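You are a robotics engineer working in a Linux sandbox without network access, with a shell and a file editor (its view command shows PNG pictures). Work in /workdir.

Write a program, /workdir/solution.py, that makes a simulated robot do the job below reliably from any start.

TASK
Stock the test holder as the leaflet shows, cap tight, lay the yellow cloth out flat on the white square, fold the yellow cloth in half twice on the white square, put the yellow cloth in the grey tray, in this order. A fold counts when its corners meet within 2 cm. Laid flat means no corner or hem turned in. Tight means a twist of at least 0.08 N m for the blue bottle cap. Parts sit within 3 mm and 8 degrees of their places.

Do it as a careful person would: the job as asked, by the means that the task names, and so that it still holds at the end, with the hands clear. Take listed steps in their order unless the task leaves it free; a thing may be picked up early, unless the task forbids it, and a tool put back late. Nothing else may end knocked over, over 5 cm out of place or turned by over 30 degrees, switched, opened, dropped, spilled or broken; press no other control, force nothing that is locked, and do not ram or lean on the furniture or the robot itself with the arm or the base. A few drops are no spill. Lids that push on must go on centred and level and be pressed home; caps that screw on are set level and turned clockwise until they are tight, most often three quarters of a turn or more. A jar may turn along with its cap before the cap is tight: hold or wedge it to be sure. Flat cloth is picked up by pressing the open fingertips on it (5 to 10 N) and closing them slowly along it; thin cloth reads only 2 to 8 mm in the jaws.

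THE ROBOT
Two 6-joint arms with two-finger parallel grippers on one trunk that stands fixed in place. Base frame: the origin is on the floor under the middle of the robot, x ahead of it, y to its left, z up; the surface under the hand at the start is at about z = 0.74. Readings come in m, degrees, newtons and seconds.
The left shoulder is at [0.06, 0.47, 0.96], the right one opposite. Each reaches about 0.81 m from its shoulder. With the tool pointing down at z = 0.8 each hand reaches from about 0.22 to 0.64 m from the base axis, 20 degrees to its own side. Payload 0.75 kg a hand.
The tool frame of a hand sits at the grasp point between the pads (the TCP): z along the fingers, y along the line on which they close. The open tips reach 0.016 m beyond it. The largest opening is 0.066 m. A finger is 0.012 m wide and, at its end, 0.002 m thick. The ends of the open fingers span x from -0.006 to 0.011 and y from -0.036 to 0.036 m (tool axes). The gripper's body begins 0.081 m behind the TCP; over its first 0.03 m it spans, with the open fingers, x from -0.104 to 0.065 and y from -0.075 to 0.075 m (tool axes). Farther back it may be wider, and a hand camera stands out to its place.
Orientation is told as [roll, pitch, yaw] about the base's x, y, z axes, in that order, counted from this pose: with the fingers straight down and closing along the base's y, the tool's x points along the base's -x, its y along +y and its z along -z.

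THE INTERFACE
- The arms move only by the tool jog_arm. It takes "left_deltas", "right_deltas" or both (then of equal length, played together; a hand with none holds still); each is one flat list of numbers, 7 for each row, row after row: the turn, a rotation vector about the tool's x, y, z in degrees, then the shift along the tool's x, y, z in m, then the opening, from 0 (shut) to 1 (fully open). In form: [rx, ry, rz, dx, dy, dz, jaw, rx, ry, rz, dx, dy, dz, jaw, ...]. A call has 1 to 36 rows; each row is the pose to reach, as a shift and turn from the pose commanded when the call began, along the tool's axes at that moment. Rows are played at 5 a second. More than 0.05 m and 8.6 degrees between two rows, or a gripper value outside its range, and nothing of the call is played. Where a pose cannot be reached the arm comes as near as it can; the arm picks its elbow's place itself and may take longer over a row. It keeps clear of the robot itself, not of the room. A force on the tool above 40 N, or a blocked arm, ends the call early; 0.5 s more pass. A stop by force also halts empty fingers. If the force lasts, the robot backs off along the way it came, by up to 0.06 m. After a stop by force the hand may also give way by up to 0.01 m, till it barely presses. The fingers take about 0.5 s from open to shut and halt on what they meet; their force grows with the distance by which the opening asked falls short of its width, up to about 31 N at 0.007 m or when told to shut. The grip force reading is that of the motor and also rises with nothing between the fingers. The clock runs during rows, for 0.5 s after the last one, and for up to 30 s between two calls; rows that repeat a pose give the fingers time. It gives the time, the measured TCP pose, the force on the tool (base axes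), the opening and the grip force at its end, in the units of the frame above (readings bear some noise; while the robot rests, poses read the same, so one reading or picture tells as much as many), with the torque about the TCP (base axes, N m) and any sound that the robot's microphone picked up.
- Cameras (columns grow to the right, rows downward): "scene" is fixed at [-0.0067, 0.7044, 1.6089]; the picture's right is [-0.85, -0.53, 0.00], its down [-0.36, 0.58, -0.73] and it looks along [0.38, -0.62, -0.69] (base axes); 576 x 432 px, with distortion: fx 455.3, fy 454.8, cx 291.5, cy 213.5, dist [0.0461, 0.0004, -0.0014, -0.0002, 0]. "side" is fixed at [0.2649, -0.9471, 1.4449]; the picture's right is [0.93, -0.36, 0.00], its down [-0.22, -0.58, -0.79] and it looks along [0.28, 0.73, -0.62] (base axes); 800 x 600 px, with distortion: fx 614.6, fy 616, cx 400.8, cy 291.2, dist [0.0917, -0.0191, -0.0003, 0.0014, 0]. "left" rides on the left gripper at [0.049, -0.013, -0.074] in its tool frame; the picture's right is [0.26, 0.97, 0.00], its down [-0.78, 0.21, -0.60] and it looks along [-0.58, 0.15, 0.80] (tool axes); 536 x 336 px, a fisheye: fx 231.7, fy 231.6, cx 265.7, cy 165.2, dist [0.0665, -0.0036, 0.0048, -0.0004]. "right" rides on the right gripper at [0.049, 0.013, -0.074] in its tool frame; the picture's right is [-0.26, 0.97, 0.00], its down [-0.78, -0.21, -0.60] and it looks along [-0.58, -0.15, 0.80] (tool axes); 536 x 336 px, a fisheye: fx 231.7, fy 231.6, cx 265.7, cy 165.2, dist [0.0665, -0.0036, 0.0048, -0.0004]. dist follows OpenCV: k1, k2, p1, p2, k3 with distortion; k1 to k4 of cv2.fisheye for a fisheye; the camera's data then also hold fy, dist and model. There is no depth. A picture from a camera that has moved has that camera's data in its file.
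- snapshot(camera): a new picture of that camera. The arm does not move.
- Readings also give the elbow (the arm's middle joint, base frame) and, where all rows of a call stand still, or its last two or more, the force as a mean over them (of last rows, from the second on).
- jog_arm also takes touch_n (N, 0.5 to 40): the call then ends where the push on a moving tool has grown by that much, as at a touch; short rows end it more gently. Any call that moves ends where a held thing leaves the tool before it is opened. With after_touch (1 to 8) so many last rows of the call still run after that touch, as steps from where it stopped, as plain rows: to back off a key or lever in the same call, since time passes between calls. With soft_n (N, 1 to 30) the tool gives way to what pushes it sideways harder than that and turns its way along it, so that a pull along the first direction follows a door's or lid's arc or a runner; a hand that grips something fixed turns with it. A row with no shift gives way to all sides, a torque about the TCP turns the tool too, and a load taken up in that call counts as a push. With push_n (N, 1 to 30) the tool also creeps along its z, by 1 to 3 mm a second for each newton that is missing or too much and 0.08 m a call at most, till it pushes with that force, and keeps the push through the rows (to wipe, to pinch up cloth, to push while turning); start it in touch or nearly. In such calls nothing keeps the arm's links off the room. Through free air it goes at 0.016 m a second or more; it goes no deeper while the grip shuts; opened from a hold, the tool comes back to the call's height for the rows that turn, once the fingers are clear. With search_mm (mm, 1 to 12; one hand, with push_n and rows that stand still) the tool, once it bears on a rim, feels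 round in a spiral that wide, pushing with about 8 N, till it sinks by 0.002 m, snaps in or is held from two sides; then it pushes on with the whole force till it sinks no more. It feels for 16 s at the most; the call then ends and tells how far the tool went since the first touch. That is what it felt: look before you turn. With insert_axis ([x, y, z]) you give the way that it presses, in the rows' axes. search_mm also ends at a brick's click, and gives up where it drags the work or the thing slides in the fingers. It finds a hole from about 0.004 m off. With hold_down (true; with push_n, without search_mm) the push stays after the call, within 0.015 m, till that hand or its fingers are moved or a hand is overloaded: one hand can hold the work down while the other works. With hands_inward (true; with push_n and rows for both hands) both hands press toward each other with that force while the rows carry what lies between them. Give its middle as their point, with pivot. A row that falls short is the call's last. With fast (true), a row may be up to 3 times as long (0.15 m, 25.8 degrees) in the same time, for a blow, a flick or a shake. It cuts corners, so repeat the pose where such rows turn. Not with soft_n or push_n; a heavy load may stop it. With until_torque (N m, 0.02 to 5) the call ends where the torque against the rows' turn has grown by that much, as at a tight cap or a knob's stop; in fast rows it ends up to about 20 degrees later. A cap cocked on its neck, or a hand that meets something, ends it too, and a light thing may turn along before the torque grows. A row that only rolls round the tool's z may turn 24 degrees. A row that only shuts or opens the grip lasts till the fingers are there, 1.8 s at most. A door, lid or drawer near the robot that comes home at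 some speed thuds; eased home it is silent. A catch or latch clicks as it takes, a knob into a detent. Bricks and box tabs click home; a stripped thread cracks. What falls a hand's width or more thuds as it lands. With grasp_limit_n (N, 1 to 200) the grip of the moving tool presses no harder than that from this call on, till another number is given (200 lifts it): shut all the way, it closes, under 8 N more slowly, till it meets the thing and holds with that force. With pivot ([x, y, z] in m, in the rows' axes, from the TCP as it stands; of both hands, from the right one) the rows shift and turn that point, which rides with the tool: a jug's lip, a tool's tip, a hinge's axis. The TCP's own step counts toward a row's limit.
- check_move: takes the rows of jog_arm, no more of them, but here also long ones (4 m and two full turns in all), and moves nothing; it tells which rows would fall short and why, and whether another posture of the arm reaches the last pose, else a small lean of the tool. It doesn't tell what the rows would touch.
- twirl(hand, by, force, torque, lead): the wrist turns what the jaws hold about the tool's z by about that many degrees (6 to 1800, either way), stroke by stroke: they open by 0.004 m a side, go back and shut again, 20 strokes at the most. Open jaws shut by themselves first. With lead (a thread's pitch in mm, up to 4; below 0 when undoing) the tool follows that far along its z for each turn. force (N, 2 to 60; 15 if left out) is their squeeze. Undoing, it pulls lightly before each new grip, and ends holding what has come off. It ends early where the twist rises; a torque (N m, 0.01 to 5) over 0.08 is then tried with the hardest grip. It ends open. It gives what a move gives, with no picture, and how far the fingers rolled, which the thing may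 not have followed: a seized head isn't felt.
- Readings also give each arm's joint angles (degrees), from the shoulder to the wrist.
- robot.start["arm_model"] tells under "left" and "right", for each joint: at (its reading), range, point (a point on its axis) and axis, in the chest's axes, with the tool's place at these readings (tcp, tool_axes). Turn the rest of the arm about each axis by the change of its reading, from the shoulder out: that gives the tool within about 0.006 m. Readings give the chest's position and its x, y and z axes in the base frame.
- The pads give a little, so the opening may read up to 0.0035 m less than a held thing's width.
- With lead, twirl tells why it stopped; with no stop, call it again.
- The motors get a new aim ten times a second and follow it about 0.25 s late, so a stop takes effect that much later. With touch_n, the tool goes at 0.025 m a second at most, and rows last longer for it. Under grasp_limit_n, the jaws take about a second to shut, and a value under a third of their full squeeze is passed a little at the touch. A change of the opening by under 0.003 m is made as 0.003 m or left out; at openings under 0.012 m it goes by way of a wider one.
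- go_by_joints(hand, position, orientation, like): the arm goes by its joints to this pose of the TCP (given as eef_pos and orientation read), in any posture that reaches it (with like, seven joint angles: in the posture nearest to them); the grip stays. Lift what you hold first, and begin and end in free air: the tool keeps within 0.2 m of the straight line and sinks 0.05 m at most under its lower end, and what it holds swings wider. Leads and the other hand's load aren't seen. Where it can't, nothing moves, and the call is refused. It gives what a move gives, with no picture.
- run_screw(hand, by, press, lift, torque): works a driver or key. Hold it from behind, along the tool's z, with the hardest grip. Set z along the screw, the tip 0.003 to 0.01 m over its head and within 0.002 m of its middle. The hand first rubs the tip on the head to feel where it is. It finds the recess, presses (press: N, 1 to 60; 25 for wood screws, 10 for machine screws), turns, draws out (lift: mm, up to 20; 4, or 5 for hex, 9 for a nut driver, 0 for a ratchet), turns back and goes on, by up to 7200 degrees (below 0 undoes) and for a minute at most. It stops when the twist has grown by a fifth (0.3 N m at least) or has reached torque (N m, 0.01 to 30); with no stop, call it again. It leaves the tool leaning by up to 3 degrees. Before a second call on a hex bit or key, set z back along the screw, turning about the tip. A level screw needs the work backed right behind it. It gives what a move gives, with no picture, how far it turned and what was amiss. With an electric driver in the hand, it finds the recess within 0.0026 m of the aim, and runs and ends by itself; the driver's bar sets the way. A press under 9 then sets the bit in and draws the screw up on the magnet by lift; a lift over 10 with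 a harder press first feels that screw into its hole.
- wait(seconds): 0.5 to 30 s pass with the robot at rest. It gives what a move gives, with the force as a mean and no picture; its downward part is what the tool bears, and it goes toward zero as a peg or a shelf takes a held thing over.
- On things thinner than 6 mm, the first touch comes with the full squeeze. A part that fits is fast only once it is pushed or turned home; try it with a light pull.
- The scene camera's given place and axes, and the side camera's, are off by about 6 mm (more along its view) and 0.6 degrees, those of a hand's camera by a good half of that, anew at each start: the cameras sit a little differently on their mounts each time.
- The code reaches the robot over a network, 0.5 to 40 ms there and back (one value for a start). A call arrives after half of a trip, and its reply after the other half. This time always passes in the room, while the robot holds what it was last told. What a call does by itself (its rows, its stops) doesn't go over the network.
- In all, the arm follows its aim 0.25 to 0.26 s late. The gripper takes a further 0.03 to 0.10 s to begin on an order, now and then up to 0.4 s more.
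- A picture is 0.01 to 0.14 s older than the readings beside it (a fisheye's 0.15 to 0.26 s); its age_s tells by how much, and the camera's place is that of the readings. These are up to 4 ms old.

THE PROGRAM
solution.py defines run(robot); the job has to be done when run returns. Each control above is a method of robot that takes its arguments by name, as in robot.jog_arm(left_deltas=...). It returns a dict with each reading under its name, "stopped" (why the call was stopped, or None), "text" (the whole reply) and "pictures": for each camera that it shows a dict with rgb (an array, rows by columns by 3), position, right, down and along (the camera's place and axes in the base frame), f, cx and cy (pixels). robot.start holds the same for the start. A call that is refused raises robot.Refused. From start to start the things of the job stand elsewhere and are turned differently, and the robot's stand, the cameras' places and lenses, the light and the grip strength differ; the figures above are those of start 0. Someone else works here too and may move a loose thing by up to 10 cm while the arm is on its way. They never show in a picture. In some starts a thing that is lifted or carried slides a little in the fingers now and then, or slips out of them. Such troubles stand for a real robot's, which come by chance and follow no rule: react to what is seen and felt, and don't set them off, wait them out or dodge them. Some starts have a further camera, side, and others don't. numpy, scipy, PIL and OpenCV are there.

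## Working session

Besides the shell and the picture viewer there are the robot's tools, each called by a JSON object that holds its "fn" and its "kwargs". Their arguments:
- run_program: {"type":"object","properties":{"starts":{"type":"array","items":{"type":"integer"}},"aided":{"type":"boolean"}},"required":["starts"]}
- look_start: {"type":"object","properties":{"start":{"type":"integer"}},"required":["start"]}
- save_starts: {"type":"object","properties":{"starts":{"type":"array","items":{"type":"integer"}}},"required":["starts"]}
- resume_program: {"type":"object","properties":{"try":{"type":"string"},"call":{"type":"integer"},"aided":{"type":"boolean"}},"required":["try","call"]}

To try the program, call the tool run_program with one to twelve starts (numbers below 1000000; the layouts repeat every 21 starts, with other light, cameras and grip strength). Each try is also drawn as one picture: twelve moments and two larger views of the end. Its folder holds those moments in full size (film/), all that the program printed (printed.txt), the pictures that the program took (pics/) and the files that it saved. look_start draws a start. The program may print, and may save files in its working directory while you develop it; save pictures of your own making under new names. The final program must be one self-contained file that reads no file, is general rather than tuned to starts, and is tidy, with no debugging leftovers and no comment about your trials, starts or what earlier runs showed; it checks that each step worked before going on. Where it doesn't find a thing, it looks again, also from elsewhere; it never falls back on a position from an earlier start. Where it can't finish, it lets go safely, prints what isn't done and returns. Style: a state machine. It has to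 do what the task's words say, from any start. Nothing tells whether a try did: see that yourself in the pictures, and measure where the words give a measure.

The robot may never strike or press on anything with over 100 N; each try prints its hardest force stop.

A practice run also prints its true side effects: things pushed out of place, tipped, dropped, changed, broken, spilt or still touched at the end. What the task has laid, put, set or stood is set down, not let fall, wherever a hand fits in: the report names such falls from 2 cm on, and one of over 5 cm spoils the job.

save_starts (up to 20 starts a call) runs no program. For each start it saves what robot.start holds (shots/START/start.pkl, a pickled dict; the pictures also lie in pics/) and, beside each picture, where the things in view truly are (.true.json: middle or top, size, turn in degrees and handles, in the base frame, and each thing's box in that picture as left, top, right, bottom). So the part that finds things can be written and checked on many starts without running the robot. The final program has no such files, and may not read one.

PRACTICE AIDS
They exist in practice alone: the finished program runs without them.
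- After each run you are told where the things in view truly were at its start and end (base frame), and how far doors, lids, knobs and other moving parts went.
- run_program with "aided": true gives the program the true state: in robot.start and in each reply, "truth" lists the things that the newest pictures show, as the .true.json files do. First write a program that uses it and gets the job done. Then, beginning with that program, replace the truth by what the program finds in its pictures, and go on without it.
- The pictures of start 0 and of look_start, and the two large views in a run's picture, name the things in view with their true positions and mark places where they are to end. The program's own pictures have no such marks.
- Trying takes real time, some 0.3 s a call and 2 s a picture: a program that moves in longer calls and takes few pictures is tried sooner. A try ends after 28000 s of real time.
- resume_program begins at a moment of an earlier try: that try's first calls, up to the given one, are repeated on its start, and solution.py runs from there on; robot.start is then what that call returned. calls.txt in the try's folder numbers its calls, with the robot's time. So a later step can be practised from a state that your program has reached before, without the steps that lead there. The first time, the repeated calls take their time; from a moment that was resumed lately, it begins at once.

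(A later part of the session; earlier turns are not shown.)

```bash
cd /workdir && cat src/j_job.py; cat exp/y0.py exp/y1.py
```

```text
# ---------------------------------------------------------------- the job

class Job:
    """The state machine. Each state does one step, checks it, and gives the state that follows.

    survey -> choose_part -> pick_up -> (drag | set_down | seat | put_cap_on -> tighten_cap) -> check_part -> choose_part ...
    -> inspect_cloth -> (spread | fold | fold_again -> smooth | match_corners | stow) -> inspect_cloth ... -> check_holder -> finish

    A fault in any state leads to recover, and from there to a new look at the bench or at the cloth.
    """

    MOST_SURVEYS, MOST_CLOTH_LOOKS = 12, 40
    SURVEY_SHIFTS = np.array([[0.0, 0.0, 0.0], [-0.02, 0.04, 0.01], [0.01, -0.04, 0.02]])

    def __init__(self, robot):
        self.place = Workplace(robot)
        self.hands = Hands(self.place)
        self.goal = self.carry = self.spreading = self.outline = self.overlap = self.cloth_at = None
        self.cap_tight = self.stowed = False
        self.folds = -1
        self.surveys = self.misses = self.nudges = self.cloth_looks = 0

    def run(self):
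        state = self.survey
        while state:
            note(state=state)
            try:
                state = state()
            except Exception as fault:
                print(f"{state.__name__.replace('_', ' ')}: {fault}")
                note(fault=fault)
                state = self.recover

    def open_goals(self):
        return [goal for goal in self.place.goals if goal not in self.place.seated or goal.shape is CAP and not self.cap_tight]

    @property
    def stocked(self):
        return bool(self.place.goals) and not self.open_goals()

    # ---- the holder

    def survey(self):
        place = self.place
        if self.surveys == self.MOST_SURVEYS:
            return self.finish
        self.surveys += 1
        views = place.look_round(self.SURVEY_SHIFTS[(self.surveys - 1) % len(self.SURVEY_SHIFTS)])
        if not place.calibrated:
            place.calibrate(views)
        place.find_fixtures(views)
        place.take_stock(views)
        self.cap_tight &= place.goals[1] in place.seated
        self.spreading = self.spreading or Spreading(self.hands)
        if place.heap.any():
            self.cloth_at = np.median(BENCH_GRID.xy[place.heap > 0], axis=0)
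        note(survey=self)
        return self.choose_part

    def choose_part(self):
        """Plan the next carry for the first part of the leaflet that is not yet in its place."""
        place = self.place
        if self.stocked:
            return self.inspect_cloth
        self.goal = goal = self.open_goals()[0]
        if goal in place.seated:
            place.seated.remove(goal)
            place.loose.append(Body(CAP, goal.at(0.002)))
        parts = sorted((part for part in place.loose if part.shape is goal.shape), key=lambda part: norm(part.middle - goal.foot))
        for roomy, part in itertools.product((True, False), parts):
            with contextlib.suppress(Failed):
                self.carry = Carry(place, Planner(place, part, goal, roomy).next_transfer())
                note(carry=self.carry)
                return self.pick_up
        self.misses += 1
        print(f"the {goal.shape.name} is " + ("out of reach" if parts else "not to be seen"))
        return self.survey if self.misses % 2 else self.uncover

    def uncover(self):
        """Lift the cloth aside, for a part may lie under it or too near it."""
        place, outline = self.place, self.hands.find(self.cloth_spots(), 0.003)
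        spots = [self.spreading.home + [x, y] for x in (-0.07, 0.0) for y in (-0.1, -0.05, 0.0, 0.05, 0.1)]
        things = [outline.centre, place.tray.origin[:2]] + [part.middle[:2] for part in place.loose]
        self.cloth_at = max(spots, key=lambda spot: norm(np.array(things) - spot).min())
        Lift.plan(self.hands, outline, self.cloth_at).run()
        return self.survey

    def pick_up(self):
        transfer = self.carry.transfer
        self.carry.pick_up()
        self.misses = 0
        if self.carry.way_nearer() is not None:
            return self.drag
        if transfer.target is not self.goal:
            return self.set_down
        if self.goal.shape is not CAP:
            return self.seat
        return self.tighten_cap if norm(transfer.part.foot - self.goal.foot) < 0.003 else self.put_cap_on

    def drag(self):
        self.carry.drag(self.carry.way_nearer())
        return self.survey

    def set_down(self):
        self.carry.set_down()
        return self.choose_part

    def seat(self):
        self.carry.seat()
        return self.check_part

    def put_cap_on(self):
        self.carry.set_on_bottle()
        return self.tighten_cap

    def tighten_cap(self):
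        self.carry.held = None
        self.cap_tight = Capping(self.place, self.carry.arm).tighten()
        self.carry.let_go()
        return self.check_part

    def check_part(self):
        if not self.place.sits([self.place.look(self.carry.arm)], self.goal):
            raise Moved(f"the {self.goal.shape.name} is not seen in its place")
        self.place.seated.append(self.goal)
        if self.goal.shape is CAP and not self.cap_tight:
            raise Failed("the cap is not tight yet")
        return self.choose_part

    # ---- the cloth

    def cloth_spots(self):
        square, tray = self.place.square.origin[:2], self.place.tray.origin[:2]
        return [spot for spot in (self.cloth_at, (square + tray) / 2, square, tray) if spot is not None]

    def inspect_cloth(self):
        place = self.place
        if self.cloth_looks == self.MOST_CLOTH_LOOKS:
            return self.finish
        self.cloth_looks += 1
        place.heap[:] = 0.0
        self.outline = outline = self.hands.find(self.cloth_spots(), 0.003 + 0.002 * (max(self.folds, 0) + bool(self.overlap)))
        self.cloth_at = outline.centre
        note(outline=outline, job=self)
        return self.match_corners if self.overlap else self.judge_cloth

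    def judge_cloth(self):
        """Each fold counts only if the stage before it was seen on the square."""
        place, folds, hems = self.place, self.outline.folds(self.spreading.lenient), self.hands.point(self.outline.border)
        on_square = np.abs(place.square.own(hems)[:, :2]).max() < Square.HALF + (0.012 if folds else 0.007)
        if folds == self.folds == 2:
            self.stowed = np.abs(place.tray.own(hems)[:, :2]).max() < Tray.HALF + 0.006
            return self.check_holder if self.stowed else self.stow
        self.stowed = False
        if folds is not None and folds <= self.folds + 1 and on_square:
            self.folds = folds
            return (self.fold, self.fold_again, self.stow)[folds]
        self.folds = -1
        return self.spread

    def spread(self):
        self.cloth_at = self.spreading.step(self.outline)
        return self.inspect_cloth

    def fold(self):
        return self.follow(lambda: Fold.first(self.hands, self.outline, self.spreading.aim), self.outline.centre - [0.05, 0.0])

    def fold_again(self):
        self.overlap, self.nudges = Overlap(self.outline), 0
        return self.follow(lambda: Flip.plan(self.hands, self.outline), self.outline.centre - [0.0, 0.06], self.smooth)

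    def smooth(self):
        overlap = self.overlap
        for aside in (Flip.OFF_MIDDLE, 0.045):
            with contextlib.suppress(NoWay):
                Stroke.plan(self.hands, overlap.end + flat(overlap.along + 90) * aside, overlap.along).run()
        return self.inspect_cloth

    def match_corners(self):
        """Slide the upper half until its corners lie on those of the lower."""
        overlap, miss = self.overlap, self.overlap.miss(self.outline)
        if self.outline.share < 0.38 and norm(miss) > 0.007 + 0.0015 * self.nudges:
            if self.nudges < 4 and norm(miss) < 0.06:
                self.nudges += 1
                spot = overlap.point - flat(overlap.along + 90) * 0.01 + miss / 2
                return self.follow(lambda: Course.best(Slide.between(self.hands, spot, spot - miss), "match the corners", 1), self.cloth_at)
            self.folds = -1
        self.overlap = None
        return self.judge_cloth

    def stow(self):
        self.place.find_tray()
        return self.follow(lambda: Stow.plan(self.hands, self.outline), self.place.tray.origin[:2])

    def follow(self, plan, end, then=None):
        """Run a course with the cloth; where there is none from how it lies, it is laid out anew."""
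        try:
            course = plan()
        except NoWay as fault:
            print(fault)
            self.folds, self.overlap = -1, None
            return self.spread
        note(course=course)
        course.run()
        self.cloth_at = end
        return then or self.inspect_cloth

    # ---- the end

    def check_holder(self):
        place = self.place
        views = place.look_at(place.holder.origin)
        place.seated = [goal for goal in place.goals if place.sits(views, goal)]
        return self.finish if self.stocked else self.survey

    def put_down(self):
        if self.carry and self.carry.held:
                self.carry.put_back()
            self.carry.held = None
        for arm in self.place.arms:
                self.place.free(arm)

    def recover(self):
        self.put_down()
        return self.inspect_cloth if self.stocked else self.survey

    def finish(self):
        self.put_down()
            self.place.park_both()
        steps = {"stock the test holder": self.place.goals and len(self.place.seated) == len(self.place.goals),
                 "tighten the cap": self.cap_tight, "lay the cloth out flat": self.folds >= 0,
                 "fold the cloth twice": self.folds == 2, "put the cloth in the tray": self.stowed}
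        left = [step for step, done in steps.items() if not done]
        print("Not done: " + ", ".join(left) if left else "The job is done.")


def run(robot):
    Job(robot).run()

# ---- resumed experiments
ST=int(re.search(r'start(\d+)',os.getcwd()).group(1)) if 'start' in os.getcwd() else 0; T0=time.time()
def minutes(): return (time.time()-T0)/60
ref=dict(o=np.zeros(2),w=flat(0))
def rel(label,arms):
    origin,way=ref['o'],ref['w']; rb=D.rb; t=rb.tag; rb.tag='snap '+label
    for a in arms[::-1]: rb.snapshot(camera=a.hand)
    rb.tag=t; c=thing('yellow cloth'); H=D.job.hands
    if not c: print('    ',label,'no truth'); return
    C=np.array(c['own_corners']); n=np.array([-way[1],way[0]]); f=lambda X:str(mm([(X[:2]-origin)@way,(X[:2]-origin)@n,X[2]-.74])).replace(' ','')
    print('    ',label,len(rb.log),'tip',f(H.tip(arms[0])),round(arms[0].opening*1e3,1),'open',c['lies_open'],'top',mm(c['top_z']-.74),*[f(x) for x in C],'max',mm(max(norm(x-y) for x in C for y in C)))
def look(J):
    J.inspect_cloth(); return J.outline
def cached(J):
    f=f'/workdir/cal/o{ST}_{D.base}.pkl'; J.place.heap[:]=0
    if os.path.exists(f):
        O=J.outline=Outline.__new__(Outline); O.mask=pickle.load(open(f,'rb')); O.whole=True; O.measure(); return O
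    O=look(J); pickle.dump(O.mask,open(f,'wb')); return O
def watch(hands,arm,target,heads=(-55,-70,-90)):
    W=hands.place
    for d in (0.2,0.24,0.28,0.32,0.36,0.4):
        for h in heads:
            p=hands.point(target+flat(h)*d,0.085); R=tool_axes(h+180,12)
            if arm.joints_for(p,R) is not None and W.clearance([(p,R)],0.066,cloth=False)[0]>0.012:
                with contextlib.suppress(Failed): W.travel(arm,(p,R),opening=0.066); return
def snap(label,arms):
    rb=D.rb; t=rb.tag; rb.tag='snap '+label
    for a in arms: rb.snapshot(camera=a.hand)
    rb.tag=t
def leaning(H,arm,xy,heading,lean):
    best=(np.inf,None)
    for flip in (0,180):
        R=tool_axes(heading,lean,flip); p=H.point(xy+flat(heading)*np.cos(np.radians(lean))*H.TIP_WIDTH/2)-R@H.TIP+UP*(abs(R[2,0])*H.TIP_WIDTH/2+H.floor(arm)); q=arm.joints_for(p,R)
        if q is not None and H.place.clearance([(p,R)],0.04,cloth=False)[0]>0.002: best=min(best,(arm.strain(q)-R[:,0]@toward(heading),(p,R)),key=lambda x:x[0])
    return best[1]
def edge_seen(H,view,xy,inward):
    s=np.arange(-0.025,0.025,0.0005); out=[]
    for a in (-0.012,-0.006,0,0.006,0.012):
        X=H.point(xy+flat(inward)*s[:,None]+flat(inward+90)*a,0.001); uv=view.pixels(X); y=likeness('cloth',view.colours(uv))>0.5; ok=view.sees(X,uv)
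        out.append(s[np.argmax(y&ok)] if (y&ok).any() and ok[max(np.argmax(y&ok)-2,0)] else np.nan)
    print('   edge',np.array(out)*1e3); return xy+flat(inward)*np.nan_to_num(np.nanmedian(out))
def EXP(J):
    H=J.hands; W=J.place; O=cached(J); L,Rr=W.arms; snap('first',[L]); span=0.04
    C=np.array(thing('yellow cloth')['own_corners'])[:,:2]; C=C[np.argsort(C[:,1])]; lo,hi=C[:2].mean(0),C[2:].mean(0); w=unit(hi-lo); n=np.array([-w[1],w[0]])
    for arm,edge,way,lean,inset,drag in ((L,hi+n*0.05,-w,35,0.002,0),(Rr,lo+n*0.05,w,40,-0.001,0.008),(L,hi-w*0.09,n,20,0.0,0),(L,hi+n*0.05,-w,45,0.005,0),(Rr,lo+n*0.05,w,40,0.001,0)):
        h=heading_of(way); N=at_height(way,0); ref.update(o=edge,w=way); pose=leaning(H,arm,edge,h,lean); print(arm.hand,lean,inset,drag)
        if pose is None: print('no pose'); continue
        H.hover({arm:pose},span); H.shift({arm:pose},UP*0.025); D.rb.tag='snap near'; edge=edge_seen(H,W.look(arm),edge,h); D.rb.tag='x'
        pose=leaning(H,arm,edge+way*inset,h,lean); poses={arm:pose}
        H.shift(poses,UP*0.004,step=0.015); play({arm:[arm.command_to_push(arm.joints_for(*pose,margin=-9.0),-UP*4)]}); print('  pressed',mm(arm.pose[0]-pose[0])); snap('pressed',[arm])
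        if drag: H.shift(poses,N*drag,step=0.004,force=-UP*4+N*3); pose=(pose[0]+N*drag,pose[1]); poses={arm:pose}
        push=[arm.command_to_push(arm.joints_for(*pose,margin=-9.0),-UP*5)]
        while not play({arm:push*(1+int(arm.opening/0.004))},0.0): arm.check_stop(); arm.jaw=arm.opening/arm.MAX_OPENING
        arm.grip(0.0,rows=2); H.shift(poses,UP*0.045+N*0.01,step=0.012); rel('up',[arm]); H.shift(poses,UP*0.004,step=0.015); H.open_out(poses)
    print('MIN',minutes())
```

```bash
cd /workdir && cat src/b_arm.py
```

```text
# ---------------------------------------------------------------- arms

# A finger at some places along the tool's z: its span in x, and its inner and outer face beyond the opening.
FINGER = 0.001 * np.array([[-80, -24, 24, 7.0, 26.0], [-52, -28, 29, 6.5, 26.0], [-36, -21, 20, 5.0, 23.5],
                           [10, -2.5, 9, 0.5, 4.0], [16, -0.5, 8, 0.0, 2.0]]).T


HAND_BALLS = 0.001 * np.array([[3, 0, 0, 25], [0, 0, -45, 45], [0, -50, -90, 36], [0, 50, -90, 36], [0, 0, -100, 45],
                               [48, 0, -85, 32], [-80, 0, -105, 38], [-80, 0, -135, 38]])


def finger_distance(X, opening):
    """Roughly how far points, in tool axes, lie from the fingers."""
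    x, y, z = X[..., 0], np.abs(X[..., 1]) - opening / 2, X[..., 2]
    low, high, inner, outer = (np.interp(z, FINGER[0], column) for column in FINGER[1:])
    return np.maximum.reduce([low - x, x - high, inner - y, y - outer, z - FINGER[0, -1]])


def hand_points(opening):
    """Points all over a hand, in tool axes, and the room that each should keep."""
    fingers = [[x, side * (y + opening / 2), z] for z in (0.016, 0.01, 0.002, -0.008, -0.02, -0.036, -0.052, -0.07)
               for low, high, *faces in [[np.interp(z, FINGER[0], column) for column in FINGER[1:]]]
               for x in np.linspace(low, high, 4) for y in faces for side in (-1, 1)]
    blocks = [((-25, 25), range(-75, 76, 25), (-78, -103)), ((40, 65), (-25, 0, 25), (-80, -100)),
              ((-108, -85, -60), (-28, 0, 28), (-98, -140)), ((-38, 0, 38), (-38, 0, 38), (-140, -200))]
    body = 0.001 * np.array([point for block in blocks for point in itertools.product(*block)])
    return np.vstack([fingers, body]), np.r_[np.zeros(len(fingers)), np.full(len(body), 0.008)]


class Chain:
    """The kinematics of one arm, as its motors tell them."""

    USED = [0, 1, 3, 4, 5, 6]
    MASSES = np.array([0.79, 0.32, 0.41, 0.12, 0.6])

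    def __init__(self, model, chest, chest_axes):
        self.zero = np.radians(np.array(model["at"])[self.USED])
        self.limits = np.radians(np.array(model["range"])[self.USED])
        self.points = np.array(model["point"])[self.USED] @ chest_axes + chest
        self.axes = unit(np.array(model["axis"])[self.USED] @ chest_axes)
        self.tcp = np.array(model["tcp"]) @ chest_axes + chest
        self.tool = nearest_rotation((np.array(model["tool_axes"]) @ chest_axes).T)
        self.shoulder = self.points[1]

    def frames(self, q):
        R, t, axes, points = np.eye(3), np.zeros(3), np.empty((6, 3)), np.empty((6, 3))
        for j in range(6):
            axes[j], points[j] = R @ self.axes[j], R @ self.points[j] + t
            R = R @ rotation(self.axes[j] * (q[j] - self.zero[j]))
            t = points[j] - R @ self.points[j]
        return R @ self.tcp + t, R @ self.tool, axes, points

    def pose(self, q):
        return self.frames(q)[:2]

    def jacobian(self, q, point=None):
        p, _, axes, points = self.frames(q)
        return np.vstack([np.cross(axes, (p if point is None else point) - points).T, axes.T])

    def posture(self, p, R):
        """Joint angles with the elbow up and the wrist bent down that come near a pose."""
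        wrist = p - R[:, 2] * norm(self.tcp - self.points[4])
        span = wrist - self.shoulder
        upper, fore = self.points[2] - self.shoulder, self.points[4] - self.points[2]
        a, b, c = norm(upper), norm(fore), norm(span)
        if not abs(a - b) + 0.1 < c < a + b - 0.002:
            return None
        out = unit(at_height(upper + fore, 0.0))
        slope = lambda v: np.arctan2(v[2], v @ out)
        upper_slope = np.arcsin(span[2] / c) + np.arccos((a * a + c * c - b * b) / (2 * a * c))
        fore_slope = np.arcsin(span[2] / c) - np.arccos((b * b + c * c - a * a) / (2 * b * c))
        q = self.zero.copy()
        q[0] += np.radians(wrap(heading_of(span) - heading_of(out))) * np.sign(self.axes[0, 2])
        q[1] += slope(upper) - upper_slope
        q[2] += slope(fore) - fore_slope - (slope(upper) - upper_slope)
        q[3:] = 0.0
        _, straight, axes, _ = self.frames(q)
        forward, across = straight[:, 2], axes[4]
        bend = np.cross(forward, R[:, 2])
        q[4] = np.arctan2(norm(bend), forward @ R[:, 2])
        q[3] = np.arctan2(np.cross(across, bend) @ axes[3], across @ bend)
        _, unrolled, axes, _ = self.frames(q)
        q[5] = np.arctan2(np.cross(unrolled[:, 0], R[:, 0]) @ axes[5], unrolled[:, 0] @ R[:, 0])
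        return q

    def weight_torque(self, q):
        _, R, axes, points = self.frames(q)
        middles = np.vstack([(points[1:5] + points[2:6]) / 2, points[5] + R @ [-0.015, 0.0, 0.01]])
        return np.array([axes[j] @ np.cross(middles[j - 1:] - points[j], -9.81 * UP).T @ self.MASSES[j - 1:]
                         for j in (1, 2)])


class Arm:
    """One arm. Poses are true poses: the calibrated joint offsets, sag and friction are allowed for."""

    STEP, STEP_DEGREES = 0.04, 7.5
    MAX_OPENING = 0.066
    GIVE = np.radians([0.55, 0.3, 0.25, 1.2, 1.2, 5.7])
    LEAST, MOST = np.radians([[-180, -180, 11, -123, 7, -180], [78, 180, 180, 123, 180, 180]])

    def __init__(self, robot, hand):
        start = robot.start
        self.robot, self.hand = robot, hand
        self.chain = Chain(start["arm_model"][hand], np.array(start["chest position"]), np.array(start["chest axes"]))
        self.offsets, self.touches = np.zeros(6), []
        self.jaw = 1.0
        self.read(start, astray=True)

    def read(self, reply, astray=False):
        """Take in a reply; `astray` tells that the call has left the commanded pose unknown."""
        self.reply = reply
        self.opening, self.squeeze = reply[self.hand + "_opening"], reply[self.hand + "_gripper_force"]
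        self.force = np.array(reply.get(self.hand + "_mean force", reply[self.hand + "_wrist_force"]))
        q = np.radians(np.array(reply[self.hand + "_joint angles"])[Chain.USED])
        p, R = self.chain.pose(q)
        weights = np.array([1, 1, 1, 0.15, 0.15, 0.15])
        J = self.chain.jacobian(q) * weights[:, None]
        miss = np.r_[reply[self.hand + "_eef_pos"] - p, turn_of(from_angles(reply[self.hand + "_orientation"]) @ R.T)] * weights
        self.q = q + np.linalg.solve(J.T @ J + 0.15 ** 2 * np.eye(6), J.T @ miss)
        self.stopped = reply.get("stopped") or ("held back" if self.hand + " hand out of reach" in reply.get("text", "") else None)
        if astray or self.stopped:
            self.command, self.astray = self.q - self.lag(self.q, 0), True

    def check_stop(self):
        """A call may end because something left the fingers; any other stop is a fault."""
        if self.stopped and "left the tool" not in self.stopped:
            raise Failed(f"the {self.hand} arm was {self.stopped}")

    @property
    def pose(self):
        return self.chain.pose(self.q + self.offsets)

    def joints_for(self, p, R, margin=3.0):
        """Motor angles for a true pose, or None where it is out of reach."""
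        q = self.chain.posture(np.asarray(p, float), R)
        if q is None:
            return None
        q = q - self.offsets
        low, high = np.maximum(self.chain.limits[:, 0], self.LEAST), np.minimum(self.chain.limits[:, 1], self.MOST)
        return q if min((q - low).min(), (high - q).min()) > np.radians(margin) else None

    def strain(self, q):
        """A cost for postures near the ends of the arm's range."""
        elbow, twist, bend, roll = np.abs(np.degrees(q[2:]))
        return ramp(elbow, 45, 14) + ramp(bend, 30, 10) + 0.4 * ramp(twist, 20, 120) + 0.3 * ramp(roll, 0, 180) ** 2

    def bulk(self, q):
        """Balls that cover the arm from the elbow on: their middles and radii."""
        p, R, _, joints = self.chain.frames(q + self.offsets)
        links = np.vstack([np.linspace(joints[2], joints[4], 9), np.linspace(joints[4], p - R[:, 2] * 0.13, 4)])
        return np.vstack([p + HAND_BALLS[:, :3] @ R.T, links]), np.r_[HAND_BALLS[:, 3], np.full(len(links), 0.05)]

    def gap_to(self, other, q, other_q):
        """The room between two arms at some motor angles."""
        (mine, my_radii), (theirs, their_radii) = self.bulk(q), other.bulk(other_q)
        return (norm(mine[:, None] - theirs) - my_radii[:, None] - their_radii).min()

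    def heading_to(self, point):
        return heading_of(np.asarray(point)[:2] - self.chain.shoulder[:2])

    def distance_to(self, point):
        return norm(np.asarray(point)[..., :2] - self.chain.shoulder[:2])

    def lag(self, q, direction):
        """How far the joints rest from their command after moving in a direction (-1 to 1 for each)."""
        shoulder, elbow = self.chain.weight_torque(q)
        sag = np.array([0.0, 0.171 * shoulder, 0.163 * elbow, 0.0, 0.03, 0.0])
        friction = np.array([0.26, 0.101 * abs(shoulder), 0.40, 0.10, 0.08, 0.32])
        return np.radians(sag - friction * direction)

    def commands_for(self, path):
        """Joint commands that lead along a path of motor angles."""
        commands, before, middle = [], self.q, self.lag(self.q, 0)
        direction = np.clip((self.q - self.command - middle) / (self.lag(self.q, 1) - middle), -1, 1)
        for q in path:
            direction = np.clip(direction + (q - before) / np.radians(0.06), -1, 1)
            commands.append(q - self.lag(q, direction))
            before = q
        return commands

    def command_to_push(self, q, force):
        """The joint command with which the tool, held up at some motor angles, pushes with a force."""
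        torque = np.asarray(force) @ self.chain.jacobian(q)[:3]
        return q - self.lag(q, np.clip(torque / 0.3, -1, 1)) + self.GIVE * torque

    def swing(self, q):
        """Go by the joints, through free air; the commanded pose is known afterwards."""
        command = q - self.lag(q, np.clip((q - self.q) / np.radians(0.06), -1, 1))
        p, R = self.chain.pose(command)
        try:
            reply = self.robot.go_by_joints(hand=self.hand, position=p.tolist(), orientation=to_angles(R).tolist(),
                                            like=np.insert(np.degrees(command), 2, 0.0).tolist())
        except self.robot.Refused as refusal:
            raise Failed(f"the {self.hand} arm finds no way ({refusal})")
        self.command, self.astray = command, False
        self.read(reply)

    def rows_for(self, commands, jaws):
        p0, R0 = self.chain.pose(self.command)
        rows = []
        for command, jaw in zip(commands, jaws):
            p, R = self.chain.pose(command)
            rows += [*np.degrees(turn_of(R0.T @ R)), *(R0.T @ (p - p0)), jaw]
        return [round(float(v), 6) for v in rows]

    def rows_needed(self, poses, step, start=None):
        """How many rows each straight line through some poses takes."""
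        poses = [start or self.pose] + list(poses)
        return [int(np.ceil(max(norm(p1 - p0) / step, np.degrees(norm(turn_of(R1 @ R0.T))) / self.STEP_DEGREES, 1e-6)))
                for (p0, R0), (p1, R1) in zip(poses, poses[1:])]

    def path_through(self, poses, counts=None, start=None):
        """Motor angles along straight lines through true poses, or None where one is out of reach."""
        counts = self.rows_needed(poses, self.STEP, start) if counts is None else counts
        path = [self.joints_for(*between(first, second, (k + 1) / count), margin=-2.0)
                for first, second, count in zip([start or self.pose] + list(poses), poses, counts) for k in range(count)]
        if any(q is None for q in path) or np.abs(np.diff([path[0]] + path, axis=0)).max() > 0.6:
            return None
        return path

    def move(self, poses, **options):
        return move({self: poses}, **options)

    def shift(self, vector, **options):
        p, R = self.pose
        return self.move([(p + vector, R)], **options)

    def bear(self, q, force):
        """Push with a force on what holds the tool up at some motor angles; without force, come to rest there."""
        return play({self: [self.command_to_push(q, force)]})

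    def roll(self, degrees):
        """Turn the last joint alone, clockwise as seen from the wrist. Gives the twist that it then reads."""
        count = int(np.ceil(abs(degrees) / 20))
        commands = [self.command + np.eye(6)[5] * np.radians(degrees) * (k + 1) / count for k in range(count)]
        reply = self.robot.jog_arm(**{self.hand + "_deltas": self.rows_for(commands, [self.jaw] * count)})
        self.command = commands[-1]
        self.read(reply)
        return -np.array(reply[self.hand + "_torque"]) @ self.pose[1][:, 2]

    def aim(self, own, goal, within=0.0004):
        """Bring a point that rides with the tool over a goal, by the wrist alone, whose joints stick least."""
        for _ in range(3):
            p, R = self.pose
            miss = (goal - p - R @ own)[:2]
            if norm(miss) < within:
                break
            J = self.chain.jacobian(self.q + self.offsets, p + R @ own)[:2, 3:5]
            change = np.zeros(6)
            change[3:5] = np.linalg.solve(J.T @ J + 0.015 ** 2 * np.eye(2), J.T @ miss)
            slack = self.commands_for([self.q + change])[0] - self.command
            play({self: [self.command + np.where(change * slack > change ** 2, slack, change) * (change != 0)]})

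    def grip(self, opening, rows=1, **options):
        """Set the fingers to an opening in metres, evenly over some rows."""
        jaws = np.linspace(self.jaw, np.clip(opening / self.MAX_OPENING, 0, 1), rows + 1)[1:]
        deltas = [v for jaw in jaws for v in [0.0] * 6 + [float(jaw)]]
        self.jaw = float(jaws[-1])
        self.read(self.robot.jog_arm(**{self.hand + "_deltas": deltas}, **options), astray="push_n" in options)

    def press(self, force, rows=3, **options):
        """Creep straight down until the tool pushes with a force."""
        self.grip(self.jaw * self.MAX_OPENING, rows, push_n=force, **options)

    def pause(self, seconds=0.5):
        self.read(self.robot.wait(seconds=seconds))


def play(commands, opening=None, **options):
    """Run joint commands of one arm, or of both side by side; tells whether nothing stopped them."""
    arms = list(commands)
    given = np.array([[arm.command] + list(commands[arm]) for arm in arms]).swapaxes(0, 1)
    rows = []
    for before, after in zip(given, given[1:]):
        count = max(arm.rows_needed([arm.chain.pose(b)], 0.045, arm.chain.pose(a))[0] for arm, a, b in zip(arms, before, after))
        rows += [before + (after - before) * (k + 1) / count for k in range(count)]
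    jaws = [np.linspace(arm.jaw, arm.jaw if opening is None else min(opening / arm.MAX_OPENING, 1), len(rows) + 1)[1:] for arm in arms]
    for k in range(0, len(rows), 36):
        part = np.array(rows[k:k + 36])
        reply = arms[0].robot.jog_arm(**{arm.hand + "_deltas": arm.rows_for(part[:, n], jaws[n][k:k + 36])
                                         for n, arm in enumerate(arms)}, **options)
        for n, arm in enumerate(arms):
            arm.command, arm.jaw = part[-1, n], float(jaws[n][k:k + 36][-1])
            arm.read(reply, astray="push_n" in options)
        if any(arm.stopped for arm in arms):
            return False
    return True


def move(ways, step=Arm.STEP, rest=0, force=np.zeros(3), **options):
    """Lead one hand, or both side by side, along straight lines through true poses, maybe pushing with a force."""
    counts = np.max([arm.rows_needed(poses, step) for arm, poses in ways.items()], axis=0)
    commands = {}
    for arm, poses in ways.items():
        path = arm.path_through(poses, counts)
        if path is None:
            raise Failed(f"the {arm.hand} hand has no straight way to {np.round(poses[-1][0], 3)}")
        commands[arm] = [command + arm.GIVE * (force @ arm.chain.jacobian(command)[:3])
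                         for command in arm.commands_for(path + path[-1:] * rest)]
    return play(commands, **options)
```

```bash
cd /workdir && cat exp/dbg.py | head -150; cat exp/x2.py; cat tools/clog.py
```

```text
# ---- dev harness
import pickle, traceback, os, re, sys, time
np.set_printoptions(precision=3,suppress=True,linewidth=190,legacy='1.25') if int(np.__version__.split('.')[0])>1 else np.set_printoptions(precision=3,suppress=True,linewidth=190)
class Rec:
    def __init__(s,robot):
        s._r=robot; s.start=robot.start; s.Refused=robot.Refused; s.log=[]; s.tag=''; s.things={}; s.t=0; s.see(robot.start)
    def see(s,r):
        s.t=r.get('t',s.t)
        if r.get('truth') and r.get('pictures'): s.truth=r['truth']
    def __getattr__(s,name):
        if name=='truth': return None
        f=getattr(s._r,name)
        def call(**kw):
            if time.time()-D.t0>60*D.limit: print('TIME LIMIT'); raise KeyboardInterrupt
            try: r=f(**kw)
            except s.Refused as e:
                s.log.append((name,kw,{'refused':str(e)},s.tag)); raise
            q=dict(r); q['pictures']={c:{k:(cv2.imencode('.png',v)[1] if k=='rgb' else v) for k,v in p.items()} for c,p in r.get('pictures',{}).items()}
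            if name!='snapshot' and not q['pictures']: q.pop('truth',None)
            s.see(r); s.log.append((name,kw,q,s.tag)); return r
        return call
    def save(s): pickle.dump((s.start,s.log),open('log.pkl','wb'))
D=type('D',(),dict(t0=time.time(),limit=7,rb=None,views=[],shots=[],job=None,states=[]))
def thing(name):
    r=[t for t in D.rb.truth or [] if t['name']==name]
    return r[0] if r else None
def mm(x): return (np.array(x)*1e3).round().astype(int).tolist()
def cloth_truth():
    c=thing('yellow cloth')
    if not c: return None
    C=np.array(c['own_corners']); d=sorted(norm(C[i]-C[j]) for i in range(4) for j in range(i)); e=sorted(norm((C[i]-C[j])[:2]) for i in range(4) for j in range(i))
    return 'open',c['lies_open'],'top',mm(c['top_z']-.74),'d3',mm(d),'dxy',mm(e),'z',mm(C[:,2]-.74)
def snapshot_job(job):
    """all that is needed to go on from here in a resumed run"""
    W=job.place; b=lambda x:(x.shape.name,x.foot,x.axis)
    return dict(x=W.estimate.x,cov=W.estimate.cov,bench=W.bench,clutter=W.clutter.astype(np.float16),heap=W.heap.astype(np.float16),bare=W.bare,fix=[(k.origin,k.axes) for k in (W.holder,W.tray,W.square)],
        loose=[b(x) for x in W.loose],seated=[W.goals.index(g) for g in W.seated],jaws=[a.jaw for a in W.arms],touches=[list(a.touches) for a in W.arms],commands=[(a.command,a.astray) for a in W.arms],tried=list(job.spreading.tried),sp={k:getattr(job.spreading,k) for k in ('steps','slides','was_flat')},overlap=job.overlap and dict(job.overlap.__dict__),
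        job={k:getattr(job,k) for k in ('cap_tight','stowed','folds','surveys','misses','cloth_looks','cloth_at','nudges')})
def restore(job,c):
    W=job.place; W.estimate.x,W.estimate.cov=c['x'],c['cov']; W.calibrated=True
    for a in W.arms: a.offsets=W.estimate[a.hand+' joints']
    for a,t in zip(W.arms,c.get('touches',[[],[]])): a.touches=list(t)
    W.bench,W.clutter,W.heap,W.bare=c['bench'],c['clutter'].astype(float),c['heap'].astype(float),c['bare']
    W.holder,W.tray,W.square=[k(*v) for k,v in zip((Holder,Tray,Square),c['fix'])]
    W.loose=[Body({s.name:s for s in GRIP_HEIGHT}[n],f_,a_) for n,f_,a_ in c['loose']]
    W.goals=W.holder.stock(); W.seated=[W.goals[k] for k in c['seated']]
    job.__dict__.update(c['job']); job.spreading=Spreading(job.hands); job.spreading.tried=list(c['tried']); job.spreading.__dict__.update(c.get('sp',{}))
    if c.get('overlap'): job.overlap=Overlap.__new__(Overlap); job.overlap.__dict__.update(c['overlap'])
def note(*a,views=None,state=None,fault=None,survey=None,carry=None,course=None,outline=None,job=None,snap=None):
    rb=D.rb
    if a: print('     ',*a)
    if views: D.views=views
    if state:
        rb.tag=state.__name__; J=state.__self__
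        if rb.tag in ('choose_part','inspect_cloth','survey') and J.spreading:
            D.states.append((len(rb.log)+D.base,round(rb.t,1),rb.tag,snapshot_job(J)))
    if fault: print('FAULT',len(rb.log)+D.base,[(a.hand[0],a.stopped[:70]) for a in D.job.place.arms if a.stopped]); (isinstance(fault,Failed) or traceback.print_exc(file=sys.stdout))
    if fault and not isinstance(fault,Failed): raise KeyboardInterrupt
    if survey:
        W=survey.place; print(len(rb.log)+D.base,rb.t,'SURVEY bench',round(W.bench,4),'sq',mm(W.square.origin[:2]),'aim',mm(survey.spreading.aim),'tray',mm(W.tray.origin[:2]),'seated',len(W.seated),' '.join(f"{b.shape.name}{mm(b.middle)}{round(angle_between(b.axis,UP)) or ''}" for b in W.loose).replace(', ',','))
    if carry:
        T=carry.transfer; print(len(rb.log)+D.base,rb.t,T.part.shape.name,T.arm.hand,mm(T.part.middle),'direct' if T.target is D.job.goal else mm(T.target.middle),'lean',[round(angle_between(x[1][:,2],-UP)) for x in (T.pick,T.place)],'askew',round(abs(90-angle_between(T.part.axis,T.pick[1][:,1]))))
    if course:
        C=course; print('  ',type(C).__name__,round(C.cost,1),[(p.arm.hand[0],mm(p.spot),round(wrap(p.heading))) for p in C.pinches],'turn',round(C.turn),'way',getattr(C,'way',''))
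        if D.shots: D.shots[-1]['marks']+=[(p.spot,p.heading) for p in C.pinches]
    if snap: t=rb.tag; rb.tag='snap'; rb.snapshot(camera=snap.hand); rb.tag=t
    if outline:
        O=outline; a=O.axis_near(0); W=job.place
        print(len(rb.log)+D.base,rb.t,'CLOTH',O.folds(False),round(O.share,2),'' if O.whole else 'PART',mm(O.centre),round(a),mm(O.widths(a)),mm(O.widths(a+90)),'gaps',mm(O.gaps),'sq',mm(np.abs(W.square.own(at_height(O.box,0))[:,:2]).max()),'tray',mm(np.abs(W.tray.own(at_height(O.box,0))[:,:2]).max()),'\n    true',*cloth_truth() or '')
        g=CLOTH_GRID; tot=np.zeros(g.shape+(3,)); w=np.zeros(g.shape)
        for v in D.views:
            seen,rgb=g.look(v,W.bench+.003); k=(0.3/norm(at_height(g.xy[seen],.74)-v.t))**8; tot[seen]+=rgb*k[:,None]; w[seen]+=k
        D.shots.append(dict(im=np.clip(tot/(w[...,None]+1e-9),0,255).astype(np.uint8),border=O.border,centre=O.centre,area=O.share,true=thing('yellow cloth'),call=len(rb.log)+D.base,marks=[],mask=O.mask))
    if state and os.path.exists('/workdir/exp/stop.txt'):
        try: stop=eval(open('/workdir/exp/stop.txt').read() or 'False',dict(globals(),J=state.__self__,S=state.__name__,t=rb.t))
        except Exception: stop=False
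        if stop: print('STOPPED'); raise KeyboardInterrupt
def run(robot):
    sys.stdout=open('out.txt','w',buffering=1); D.rb=rb=Rec(robot); D.base=0; st=int(re.search(r'start(\d+)',os.getcwd()).group(1))
    try:
        if robot.start['t']>1:
            import glob
            for f in sorted(glob.glob(f'/workdir/runs/*_start{st}/states.pkl'),reverse=True):
                start,S=pickle.load(open(f,'rb')); m=[x for x in S if abs(x[1]-robot.start['t'])<0.06]
                if m: break
            D.base,_,name,c=m[0]; rb.start=start; D.job=job=Job(rb); restore(job,c); r=rb.wait(seconds=0.5)
            for a,j,(cmd,astray) in zip(job.place.arms,c['jaws'],c['commands']): a.read(r); a.jaw,a.command,a.astray=j,cmd,astray
            print('RESUMED',f,name); first=getattr(job,name); survey=job.survey
            def once():
                del job.survey
                if "EXP" not in globals(): return first
                try: return EXP(job)
                except Exception: traceback.print_exc(file=sys.stdout)
            once.__self__=job; job.survey=once
        else: D.job=job=Job(rb)
        job.run()
    except BaseException: traceback.print_exc(file=sys.stdout,limit=0 if isinstance(sys.exc_info()[1],KeyboardInterrupt) else None)
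    finally:
        print('END',len(rb.log)+D.base,rb.t); rb.save(); pickle.dump(D.shots,open('shots.pkl','wb')); pickle.dump((dict(rb.start),D.states),open('states.pkl','wb'))

# ---- batch experiment
ST=int(re.search(r'start(\d+)',os.getcwd()).group(1)) if 'start' in os.getcwd() else 0; T0=time.time()
CLOTH_ONLY={38:'6n',41:'9n',59:'9s',62:'6s',89:'9n',47:'6n',68:'6s',26:'9s',80:'9n',83:'6n'}; VAR={**CLOTH_ONLY,29:'9n',22:'6n'}.get(ST,'6n')
Stroke.RISE=int(VAR[0])/1e3; Flip.SHORT={'n':0,'s':0.015}[VAR[1]]
def minutes(): return (time.time()-T0)/60
if ST in CLOTH_ONLY:
    def _choose(self):
        W=self.place; W.loose=[b for b in W.loose if b.middle[1]<-0.17 or b.middle[0]>0.66]; return self.inspect_cloth
    _choose.__name__='choose_part'; Job.choose_part=_choose; Job.stocked=property(lambda s:bool(s.place.goals))
def _check(self):
    print('STOWED',round(minutes(),1)); O=self.outline; h=O.axis_near(-90); ref.update(o=O.centre+flat(h)*O.reach(O.centre,h),w=flat(h))
    for aside in (0,0.03):
        try: Stroke.plan(self.hands,ref['o']+flat(h+90)*aside,h).run()
        except NoWay: print('no tray stroke')
    self.inspect_cloth(); return None
_check.__name__='check_holder'; Job.check_holder=_check
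ref=dict(o=np.zeros(2),w=flat(0))
def rel(label,arms):
    origin,way=ref['o'],ref['w']; rb=D.rb; t=rb.tag; rb.tag='snap '+label
    for a in arms[::-1]: rb.snapshot(camera=a.hand)
    rb.tag=t; c=thing('yellow cloth'); a=arms[0]; H=D.job.hands
    if not c: print('    ',label,'no truth'); return
    C=np.array(c['own_corners']); n=np.array([-way[1],way[0]]); f=lambda X:mm([(X[:2]-origin)@way,(X[:2]-origin)@n,X[2]-.74])
    print('    ',label,len(rb.log),'top',mm(c['top_z']-.74),'corners',*[f(x) for x in C],'max',mm(max(norm(x-y) for x in C for y in C)))
def after(cls,name,label,arm,before=None):
    old=getattr(cls,name)
    def new(self,*a):
        if before: before(self,*a)
        r=old(self,*a)
        if label(self,*a): rel(label(self,*a),[arm(self)])
        return r
    setattr(cls,name,new)
first=lambda s:s.pinches[0].arm
def _f(s): print('   VAR',VAR,round(minutes(),1),'length',mm(D.job.overlap.length)); ref.update(o=D.job.overlap.end,w=flat(D.job.overlap.along))
after(Flip,'run',lambda s:'released',first,_f)
after(Stroke,'run',lambda s:'stroke '+s.arm.hand[0]+str(round(wrap(heading_of(-s.inward)))),lambda s:s.arm)
after(Slide,'run',lambda s:D.job.overlap and 'nudged '+str(mm([(s.end-s.here)@ref['w'],(s.end-s.here)@[-ref['w'][1],ref['w'][0]]])),first)
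after(Stow,'follow',lambda s,st,*a:'carried' if st is s.carry else 'rise' if st[0] is s.rise[1] else None,first)
after(Stow,'run',lambda s:'left',first,lambda s:ref.update(o=s.hands.place.tray.origin[:2],w=flat(-90)))
import sys,re
for run in sys.argv[1:]:
    print('===',run); L=open(f'/workdir/runs/{run}/out.txt').read().split('\n')
    k=[i for i,l in enumerate(L) if 'CLOTH' in l]
    if not k: continue
    out=''
    for l in L[k[0]:]:
        l=re.sub(r'\s+',' ',l.replace(', ',',')).strip()
        if 'CLOTH' in l: out+='\n'+(lambda x:x if eval(x.split()[2])<0.56 and x.split()[1]!='None' or 'released' in out[-500:] else ' '.join(x.split()[:4]))(re.sub(r' tray \d+','',re.sub(r'^(\d+) [\d.]+ CLOTH',r'\1',l)))
        elif l.startswith('true'):
            m=re.match(r'true open ([\d.]+) top (\d+) d3 (\S+) dxy (\S+) z (\S+)',l)
            if m: out+=f' |T {m[1]} top{m[2]}'+(f' d{m[3]}' if float(m[1])<0.56 and eval(m[3])[0]<60 else '')
        elif re.match(r'(Lay|Tow|Fold|Flip|Stow|Slide|Lift)',l): out+=' > '+l.split()[0]+' '+l.split()[1]+(' near' if 'way [-1' in l else ' far' if re.search(r'way \[ ?1',l) else '')
        elif l.startswith('took'): out+=' t'+','.join(str(round(float(x)*1e3,1)) for x in re.findall(r"',([\d.]+)\)",l))
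        elif l.startswith('stretch'): out+=' s'+l.split()[2]
        elif l.startswith(('lead stopped','down','tray','FAULT')): out+=' '+l[:4]+'!' if l.startswith(('lead','FAULT')) else ''
        elif l.startswith('shut'): out+=' shut'+l.split()[-2]
        elif l.startswith('VAR'): out+=' '+l
        elif l.startswith(('sits','slid','spots','tips','Keyboard')) or ' tip [' in l: pass
        elif l.startswith(('pressed','stroked','short')): out+=' '+l[:2]+str([round(float(x)) for x in l[l.index('[')+1:l.index(']')].split()]).replace(' ','')
        elif l.startswith(('released','stroke ','nudged','rise','carried','left')): out+='\n     '+re.sub(r' \d+ top',' top',l).replace('corners ','')
        elif l and '['+l[:70]+']' not in out[-200:]: out+=' ['+l[:70]+']'
    print(out.strip())
```

```bash
cd /workdir && cat src/f_room.py | sed -n 1,243p | grep -n "def \|class " ; sed -n '/def clearance/,/def travel/p' src/f_room.py; grep -n "def tool_axes" -A8 src/a_geometry.py; grep -h -A3 "Fold" runs/04[5-8]*/out.txt | cut -c1-260 | head -70
```

```text
5:class Workplace:
20:    def __init__(self, robot):
29:    def look(self, arm):
33:    def bodies(self, without=None):
37:    def room_at(self, X, without=None, cloth=True):
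47:    def clearance(self, poses, opening, without=None, held=None, cloth=True):
56:    def travel(self, arm, pose, held=None, opening=None, least_rise=0.0):
94:    def swing_is_safe(self, first, last, arm):
98:    def raised(arm, pose, rise):
111:    def park(self, arm):
117:    def park_both(self):
125:    def free(self, arm):
137:    def other(self, arm):
140:    def look_from(self, arm, poses):
148:    def look_round(self, shift):
156:    def look_at(self, point):
166:    def calibrate(self, views):
177:    def find_fixtures(self, views):
187:    def find_tray(self):
197:    def sits(self, views, goal):
207:    def map_bench(self, views):
232:    def take_stock(self, views):
    def clearance(self, poses, opening, without=None, held=None, cloth=True):
        """The least room that a hand, with what it holds, has in each of some poses."""
        points, margins = hand_points(opening)
        if held:
            points, margins = np.vstack([points, held.skin]), np.r_[margins, np.full(len(held.skin), 0.004)]
        X = points @ np.array([R.T for _, R in poses]) + np.array([p for p, _ in poses])[:, None]
        over_bench = np.where(margins > 0, X[..., 2] - self.bench + 0.004, 0.1)
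        return (np.minimum(self.room_at(X, without, cloth), over_bench) - margins).min(1)

    def travel(self, arm, pose, held=None, opening=None, least_rise=0.0):
71:def tool_axes(heading, lean=0.0, roll=0.0):
72-    """Fingers down, leaning out by `lean` toward `heading`, rolled about themselves (degrees)."""
73-    return about("z", heading) @ about("y", -lean) @ about("z", roll) @ TOOL_DOWN
74-
75-
76-def from_angles(angles):
77-    return about("z", angles[2]) @ about("y", angles[1]) @ about("x", angles[0]) @ TOOL_DOWN
78-
79-
   Fold 1.3 [('l', [438, 301], 92), ('r', [447, 77], 92)] turn -2 way [-1.  0.]
      took 0.046 [('l', 0.0019), ('r', 0.002)]
478 783.4 CLOTH 1 0.54  [387, 182] 0 [129, 131, 131] [263, 261, 261] gaps [4, 5, 6, 5] sq 141 tray 650 
    true open 0.51 top 9 d3 [3, 4, 254, 255, 258, 259] dxy [3, 4, 254, 255, 258, 259] z [1, 1, 1, 1]
--
   Fold 0.6 [('l', [435, 205], -88), ('r', [441, -29], 92)] turn -2 way [-1.  0.]
      took 0.046 [('l', 0.002), ('r', 0.002)]
709 1073.7 CLOTH 1 0.51  [389, 84] -1 [125, 126, 123] [259, 259, 262] gaps [7, 9, 4, 4] sq 139 tray 666 
    true open 0.51 top 17 d3 [5, 14, 252, 255, 259, 262] dxy [3, 14, 252, 255, 259, 262] z [5, 1, 2, 1]
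--
   Fold 0.6 [('l', [440, 253], -89), ('r', [445, 21], 91)] turn -1 way [-1.  0.]
      took 0.046 [('l', 0.0024), ('r', 0.0016)]
557 848.9 CLOTH 1 0.53  [391, 131] 1 [127, 127, 127] [261, 263, 263] gaps [10, 3, 5, 10] sq 138 tray 644 
    true open 0.52 top 16 d3 [10, 19, 246, 255, 256, 265] dxy [10, 18, 246, 255, 256, 265] z [7, 1, 2, 2]
--
   Fold 0.6 [('l', [430, 206], -88), ('r', [440, -24], 92)] turn -2 way [-1.  0.]
      took 0.046 [('l', 0.0022), ('r', 0.0022)]
457 696.0 CLOTH 1 0.53  [388, 88] 1 [127, 131, 132] [263, 259, 262] gaps [5, 5, 6, 5] sq 136 tray 632 
    true open 0.53 top 14 d3 [5, 9, 250, 254, 255, 259] dxy [5, 5, 250, 254, 255, 259] z [8, 1, 1, 1]
--
   Fold 0.6 [('l', [485, 184], -89), ('r', [489, -46], 91)] turn -1 way [-1.  0.]
     spots [[485, 184], [489, -46]] true [[350, 192], [356, -60], [604, -60], [606, 190]]
      took 0.046 [('l', 0.0018), ('r', 0.002)]
     tips [[-1, 0], [1, -1]]
--
   Fold 0.5 [('l', [435, 183], -91), ('r', [427, -44], 89)] turn 1 way [-1.  0.]
     spots [[435, 183], [427, -44]] true [[548, -53], [559, 195], [302, 200], [296, -56]]
      took 0.046 [('l', 0.0021), ('r', 0.0021)]
     tips [[0, 1], [1, 0]]
--
   Fold 0.6 [('l', [430, 185], -89), ('r', [432, -42], 91)] turn -1 way [-1.  0.]
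     spots [[430, 185], [432, -42]] true [[311, 197], [309, -57], [566, -62], [566, 195]]
      took 0.046 [('l', 0.0023), ('r', 0.0023)]
     tips [[-2, 1], [-2, -2]]
--
   Fold 0.5 [('l', [431, 180], -91), ('r', [426, -44], 89)] turn 1 way [-1.  0.]
     spots [[431, 180], [426, -44]] true [[305, 195], [296, -55], [550, -66], [558, 191]]
      took 0.046 [('l', 0.0021), ('r', 0.0022)]
     tips [[-2, 1], [0, 0]]
--
   Fold 0.5 [('l', [429, 182], -91), ('r', [419, -46], 89)] turn 1 way [-1.  0.]
     spots [[429, 182], [419, -46]] true [[557, 188], [302, 194], [292, -61], [540, -65]]
      took 0.046 [('l', 0.0019), ('r', 0.0021)]
     tips [[-1, 1], [-1, -1]]
--
   Fold 0.6 [('l', [483, 185], -89), ('r', [486, -44], 91)] turn -1 way [-1.  0.]
     spots [[483, 185], [486, -44]] true [[617, 195], [364, 190], [366, -63], [620, -60]]
      took 0.046 [('l', 0.002), ('r', 0.002)]
     tips [[-2, 1], [-2, 0]]
--
   Fold 0.6 [('l', [427, 193], -91), ('r', [423, -37], 89)] turn 1 way [-1.  0.]
     spots [[427, 193], [423, -37]] true [[308, 206], [301, -52], [557, -58], [566, 199]]
      took 0.046 [('l', 0.0021), ('r', 0.0021)]
     tips [[0, 0], [-1, -1]]
--
   Fold 0.6 [('l', [436, 185], -91), ('r', [431, -48], 89)] turn 1 way [-1.  0.]
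     spots [[436, 185], [431, -48]] true [[306, 196], [303, -56], [557, -66], [563, 190]]
      took 0.046 [('l', 0.0023), ('r', 0.0023)]
     tips [[-1, 0], [0, 0]]
--
   Fold 0.6 [('l', [432, 194], -91), ('r', [429, -37], 89)] turn 1 way [-1.  0.]
      took 0.046 [('l', 0.0021), ('r', 0.0021)]
237 384.3 CLOTH 1 0.54  [379, 88] 0 [134, 134, 134] [263, 259, 261] gaps [3, 3, 7, 4] sq 139 tray 673 
    true open 0.53 top 6 d3 [2, 4, 254, 255, 258, 259] dxy [1, 4, 254, 255, 258, 259] z [1, 1, 2, 1]
--
   Fold 0.5 [('l', [445, 192], -89), ('r', [448, -38], 91)] turn -1 way [-1.  0.]
      took 0.046 [('l', 0.0019), ('r', 0.0019)]
301 477.6 CLOTH 1 0.54  [389, 84] 0 [133, 131, 131] [261, 257, 261] gaps [2, 7, 8, 6] sq 135 tray 677 
    true open 0.53 top 5 d3 [1, 2, 253, 254, 255, 256] dxy [1, 2, 253, 254, 255, 256] z [1, 1, 2, 1]
--
```

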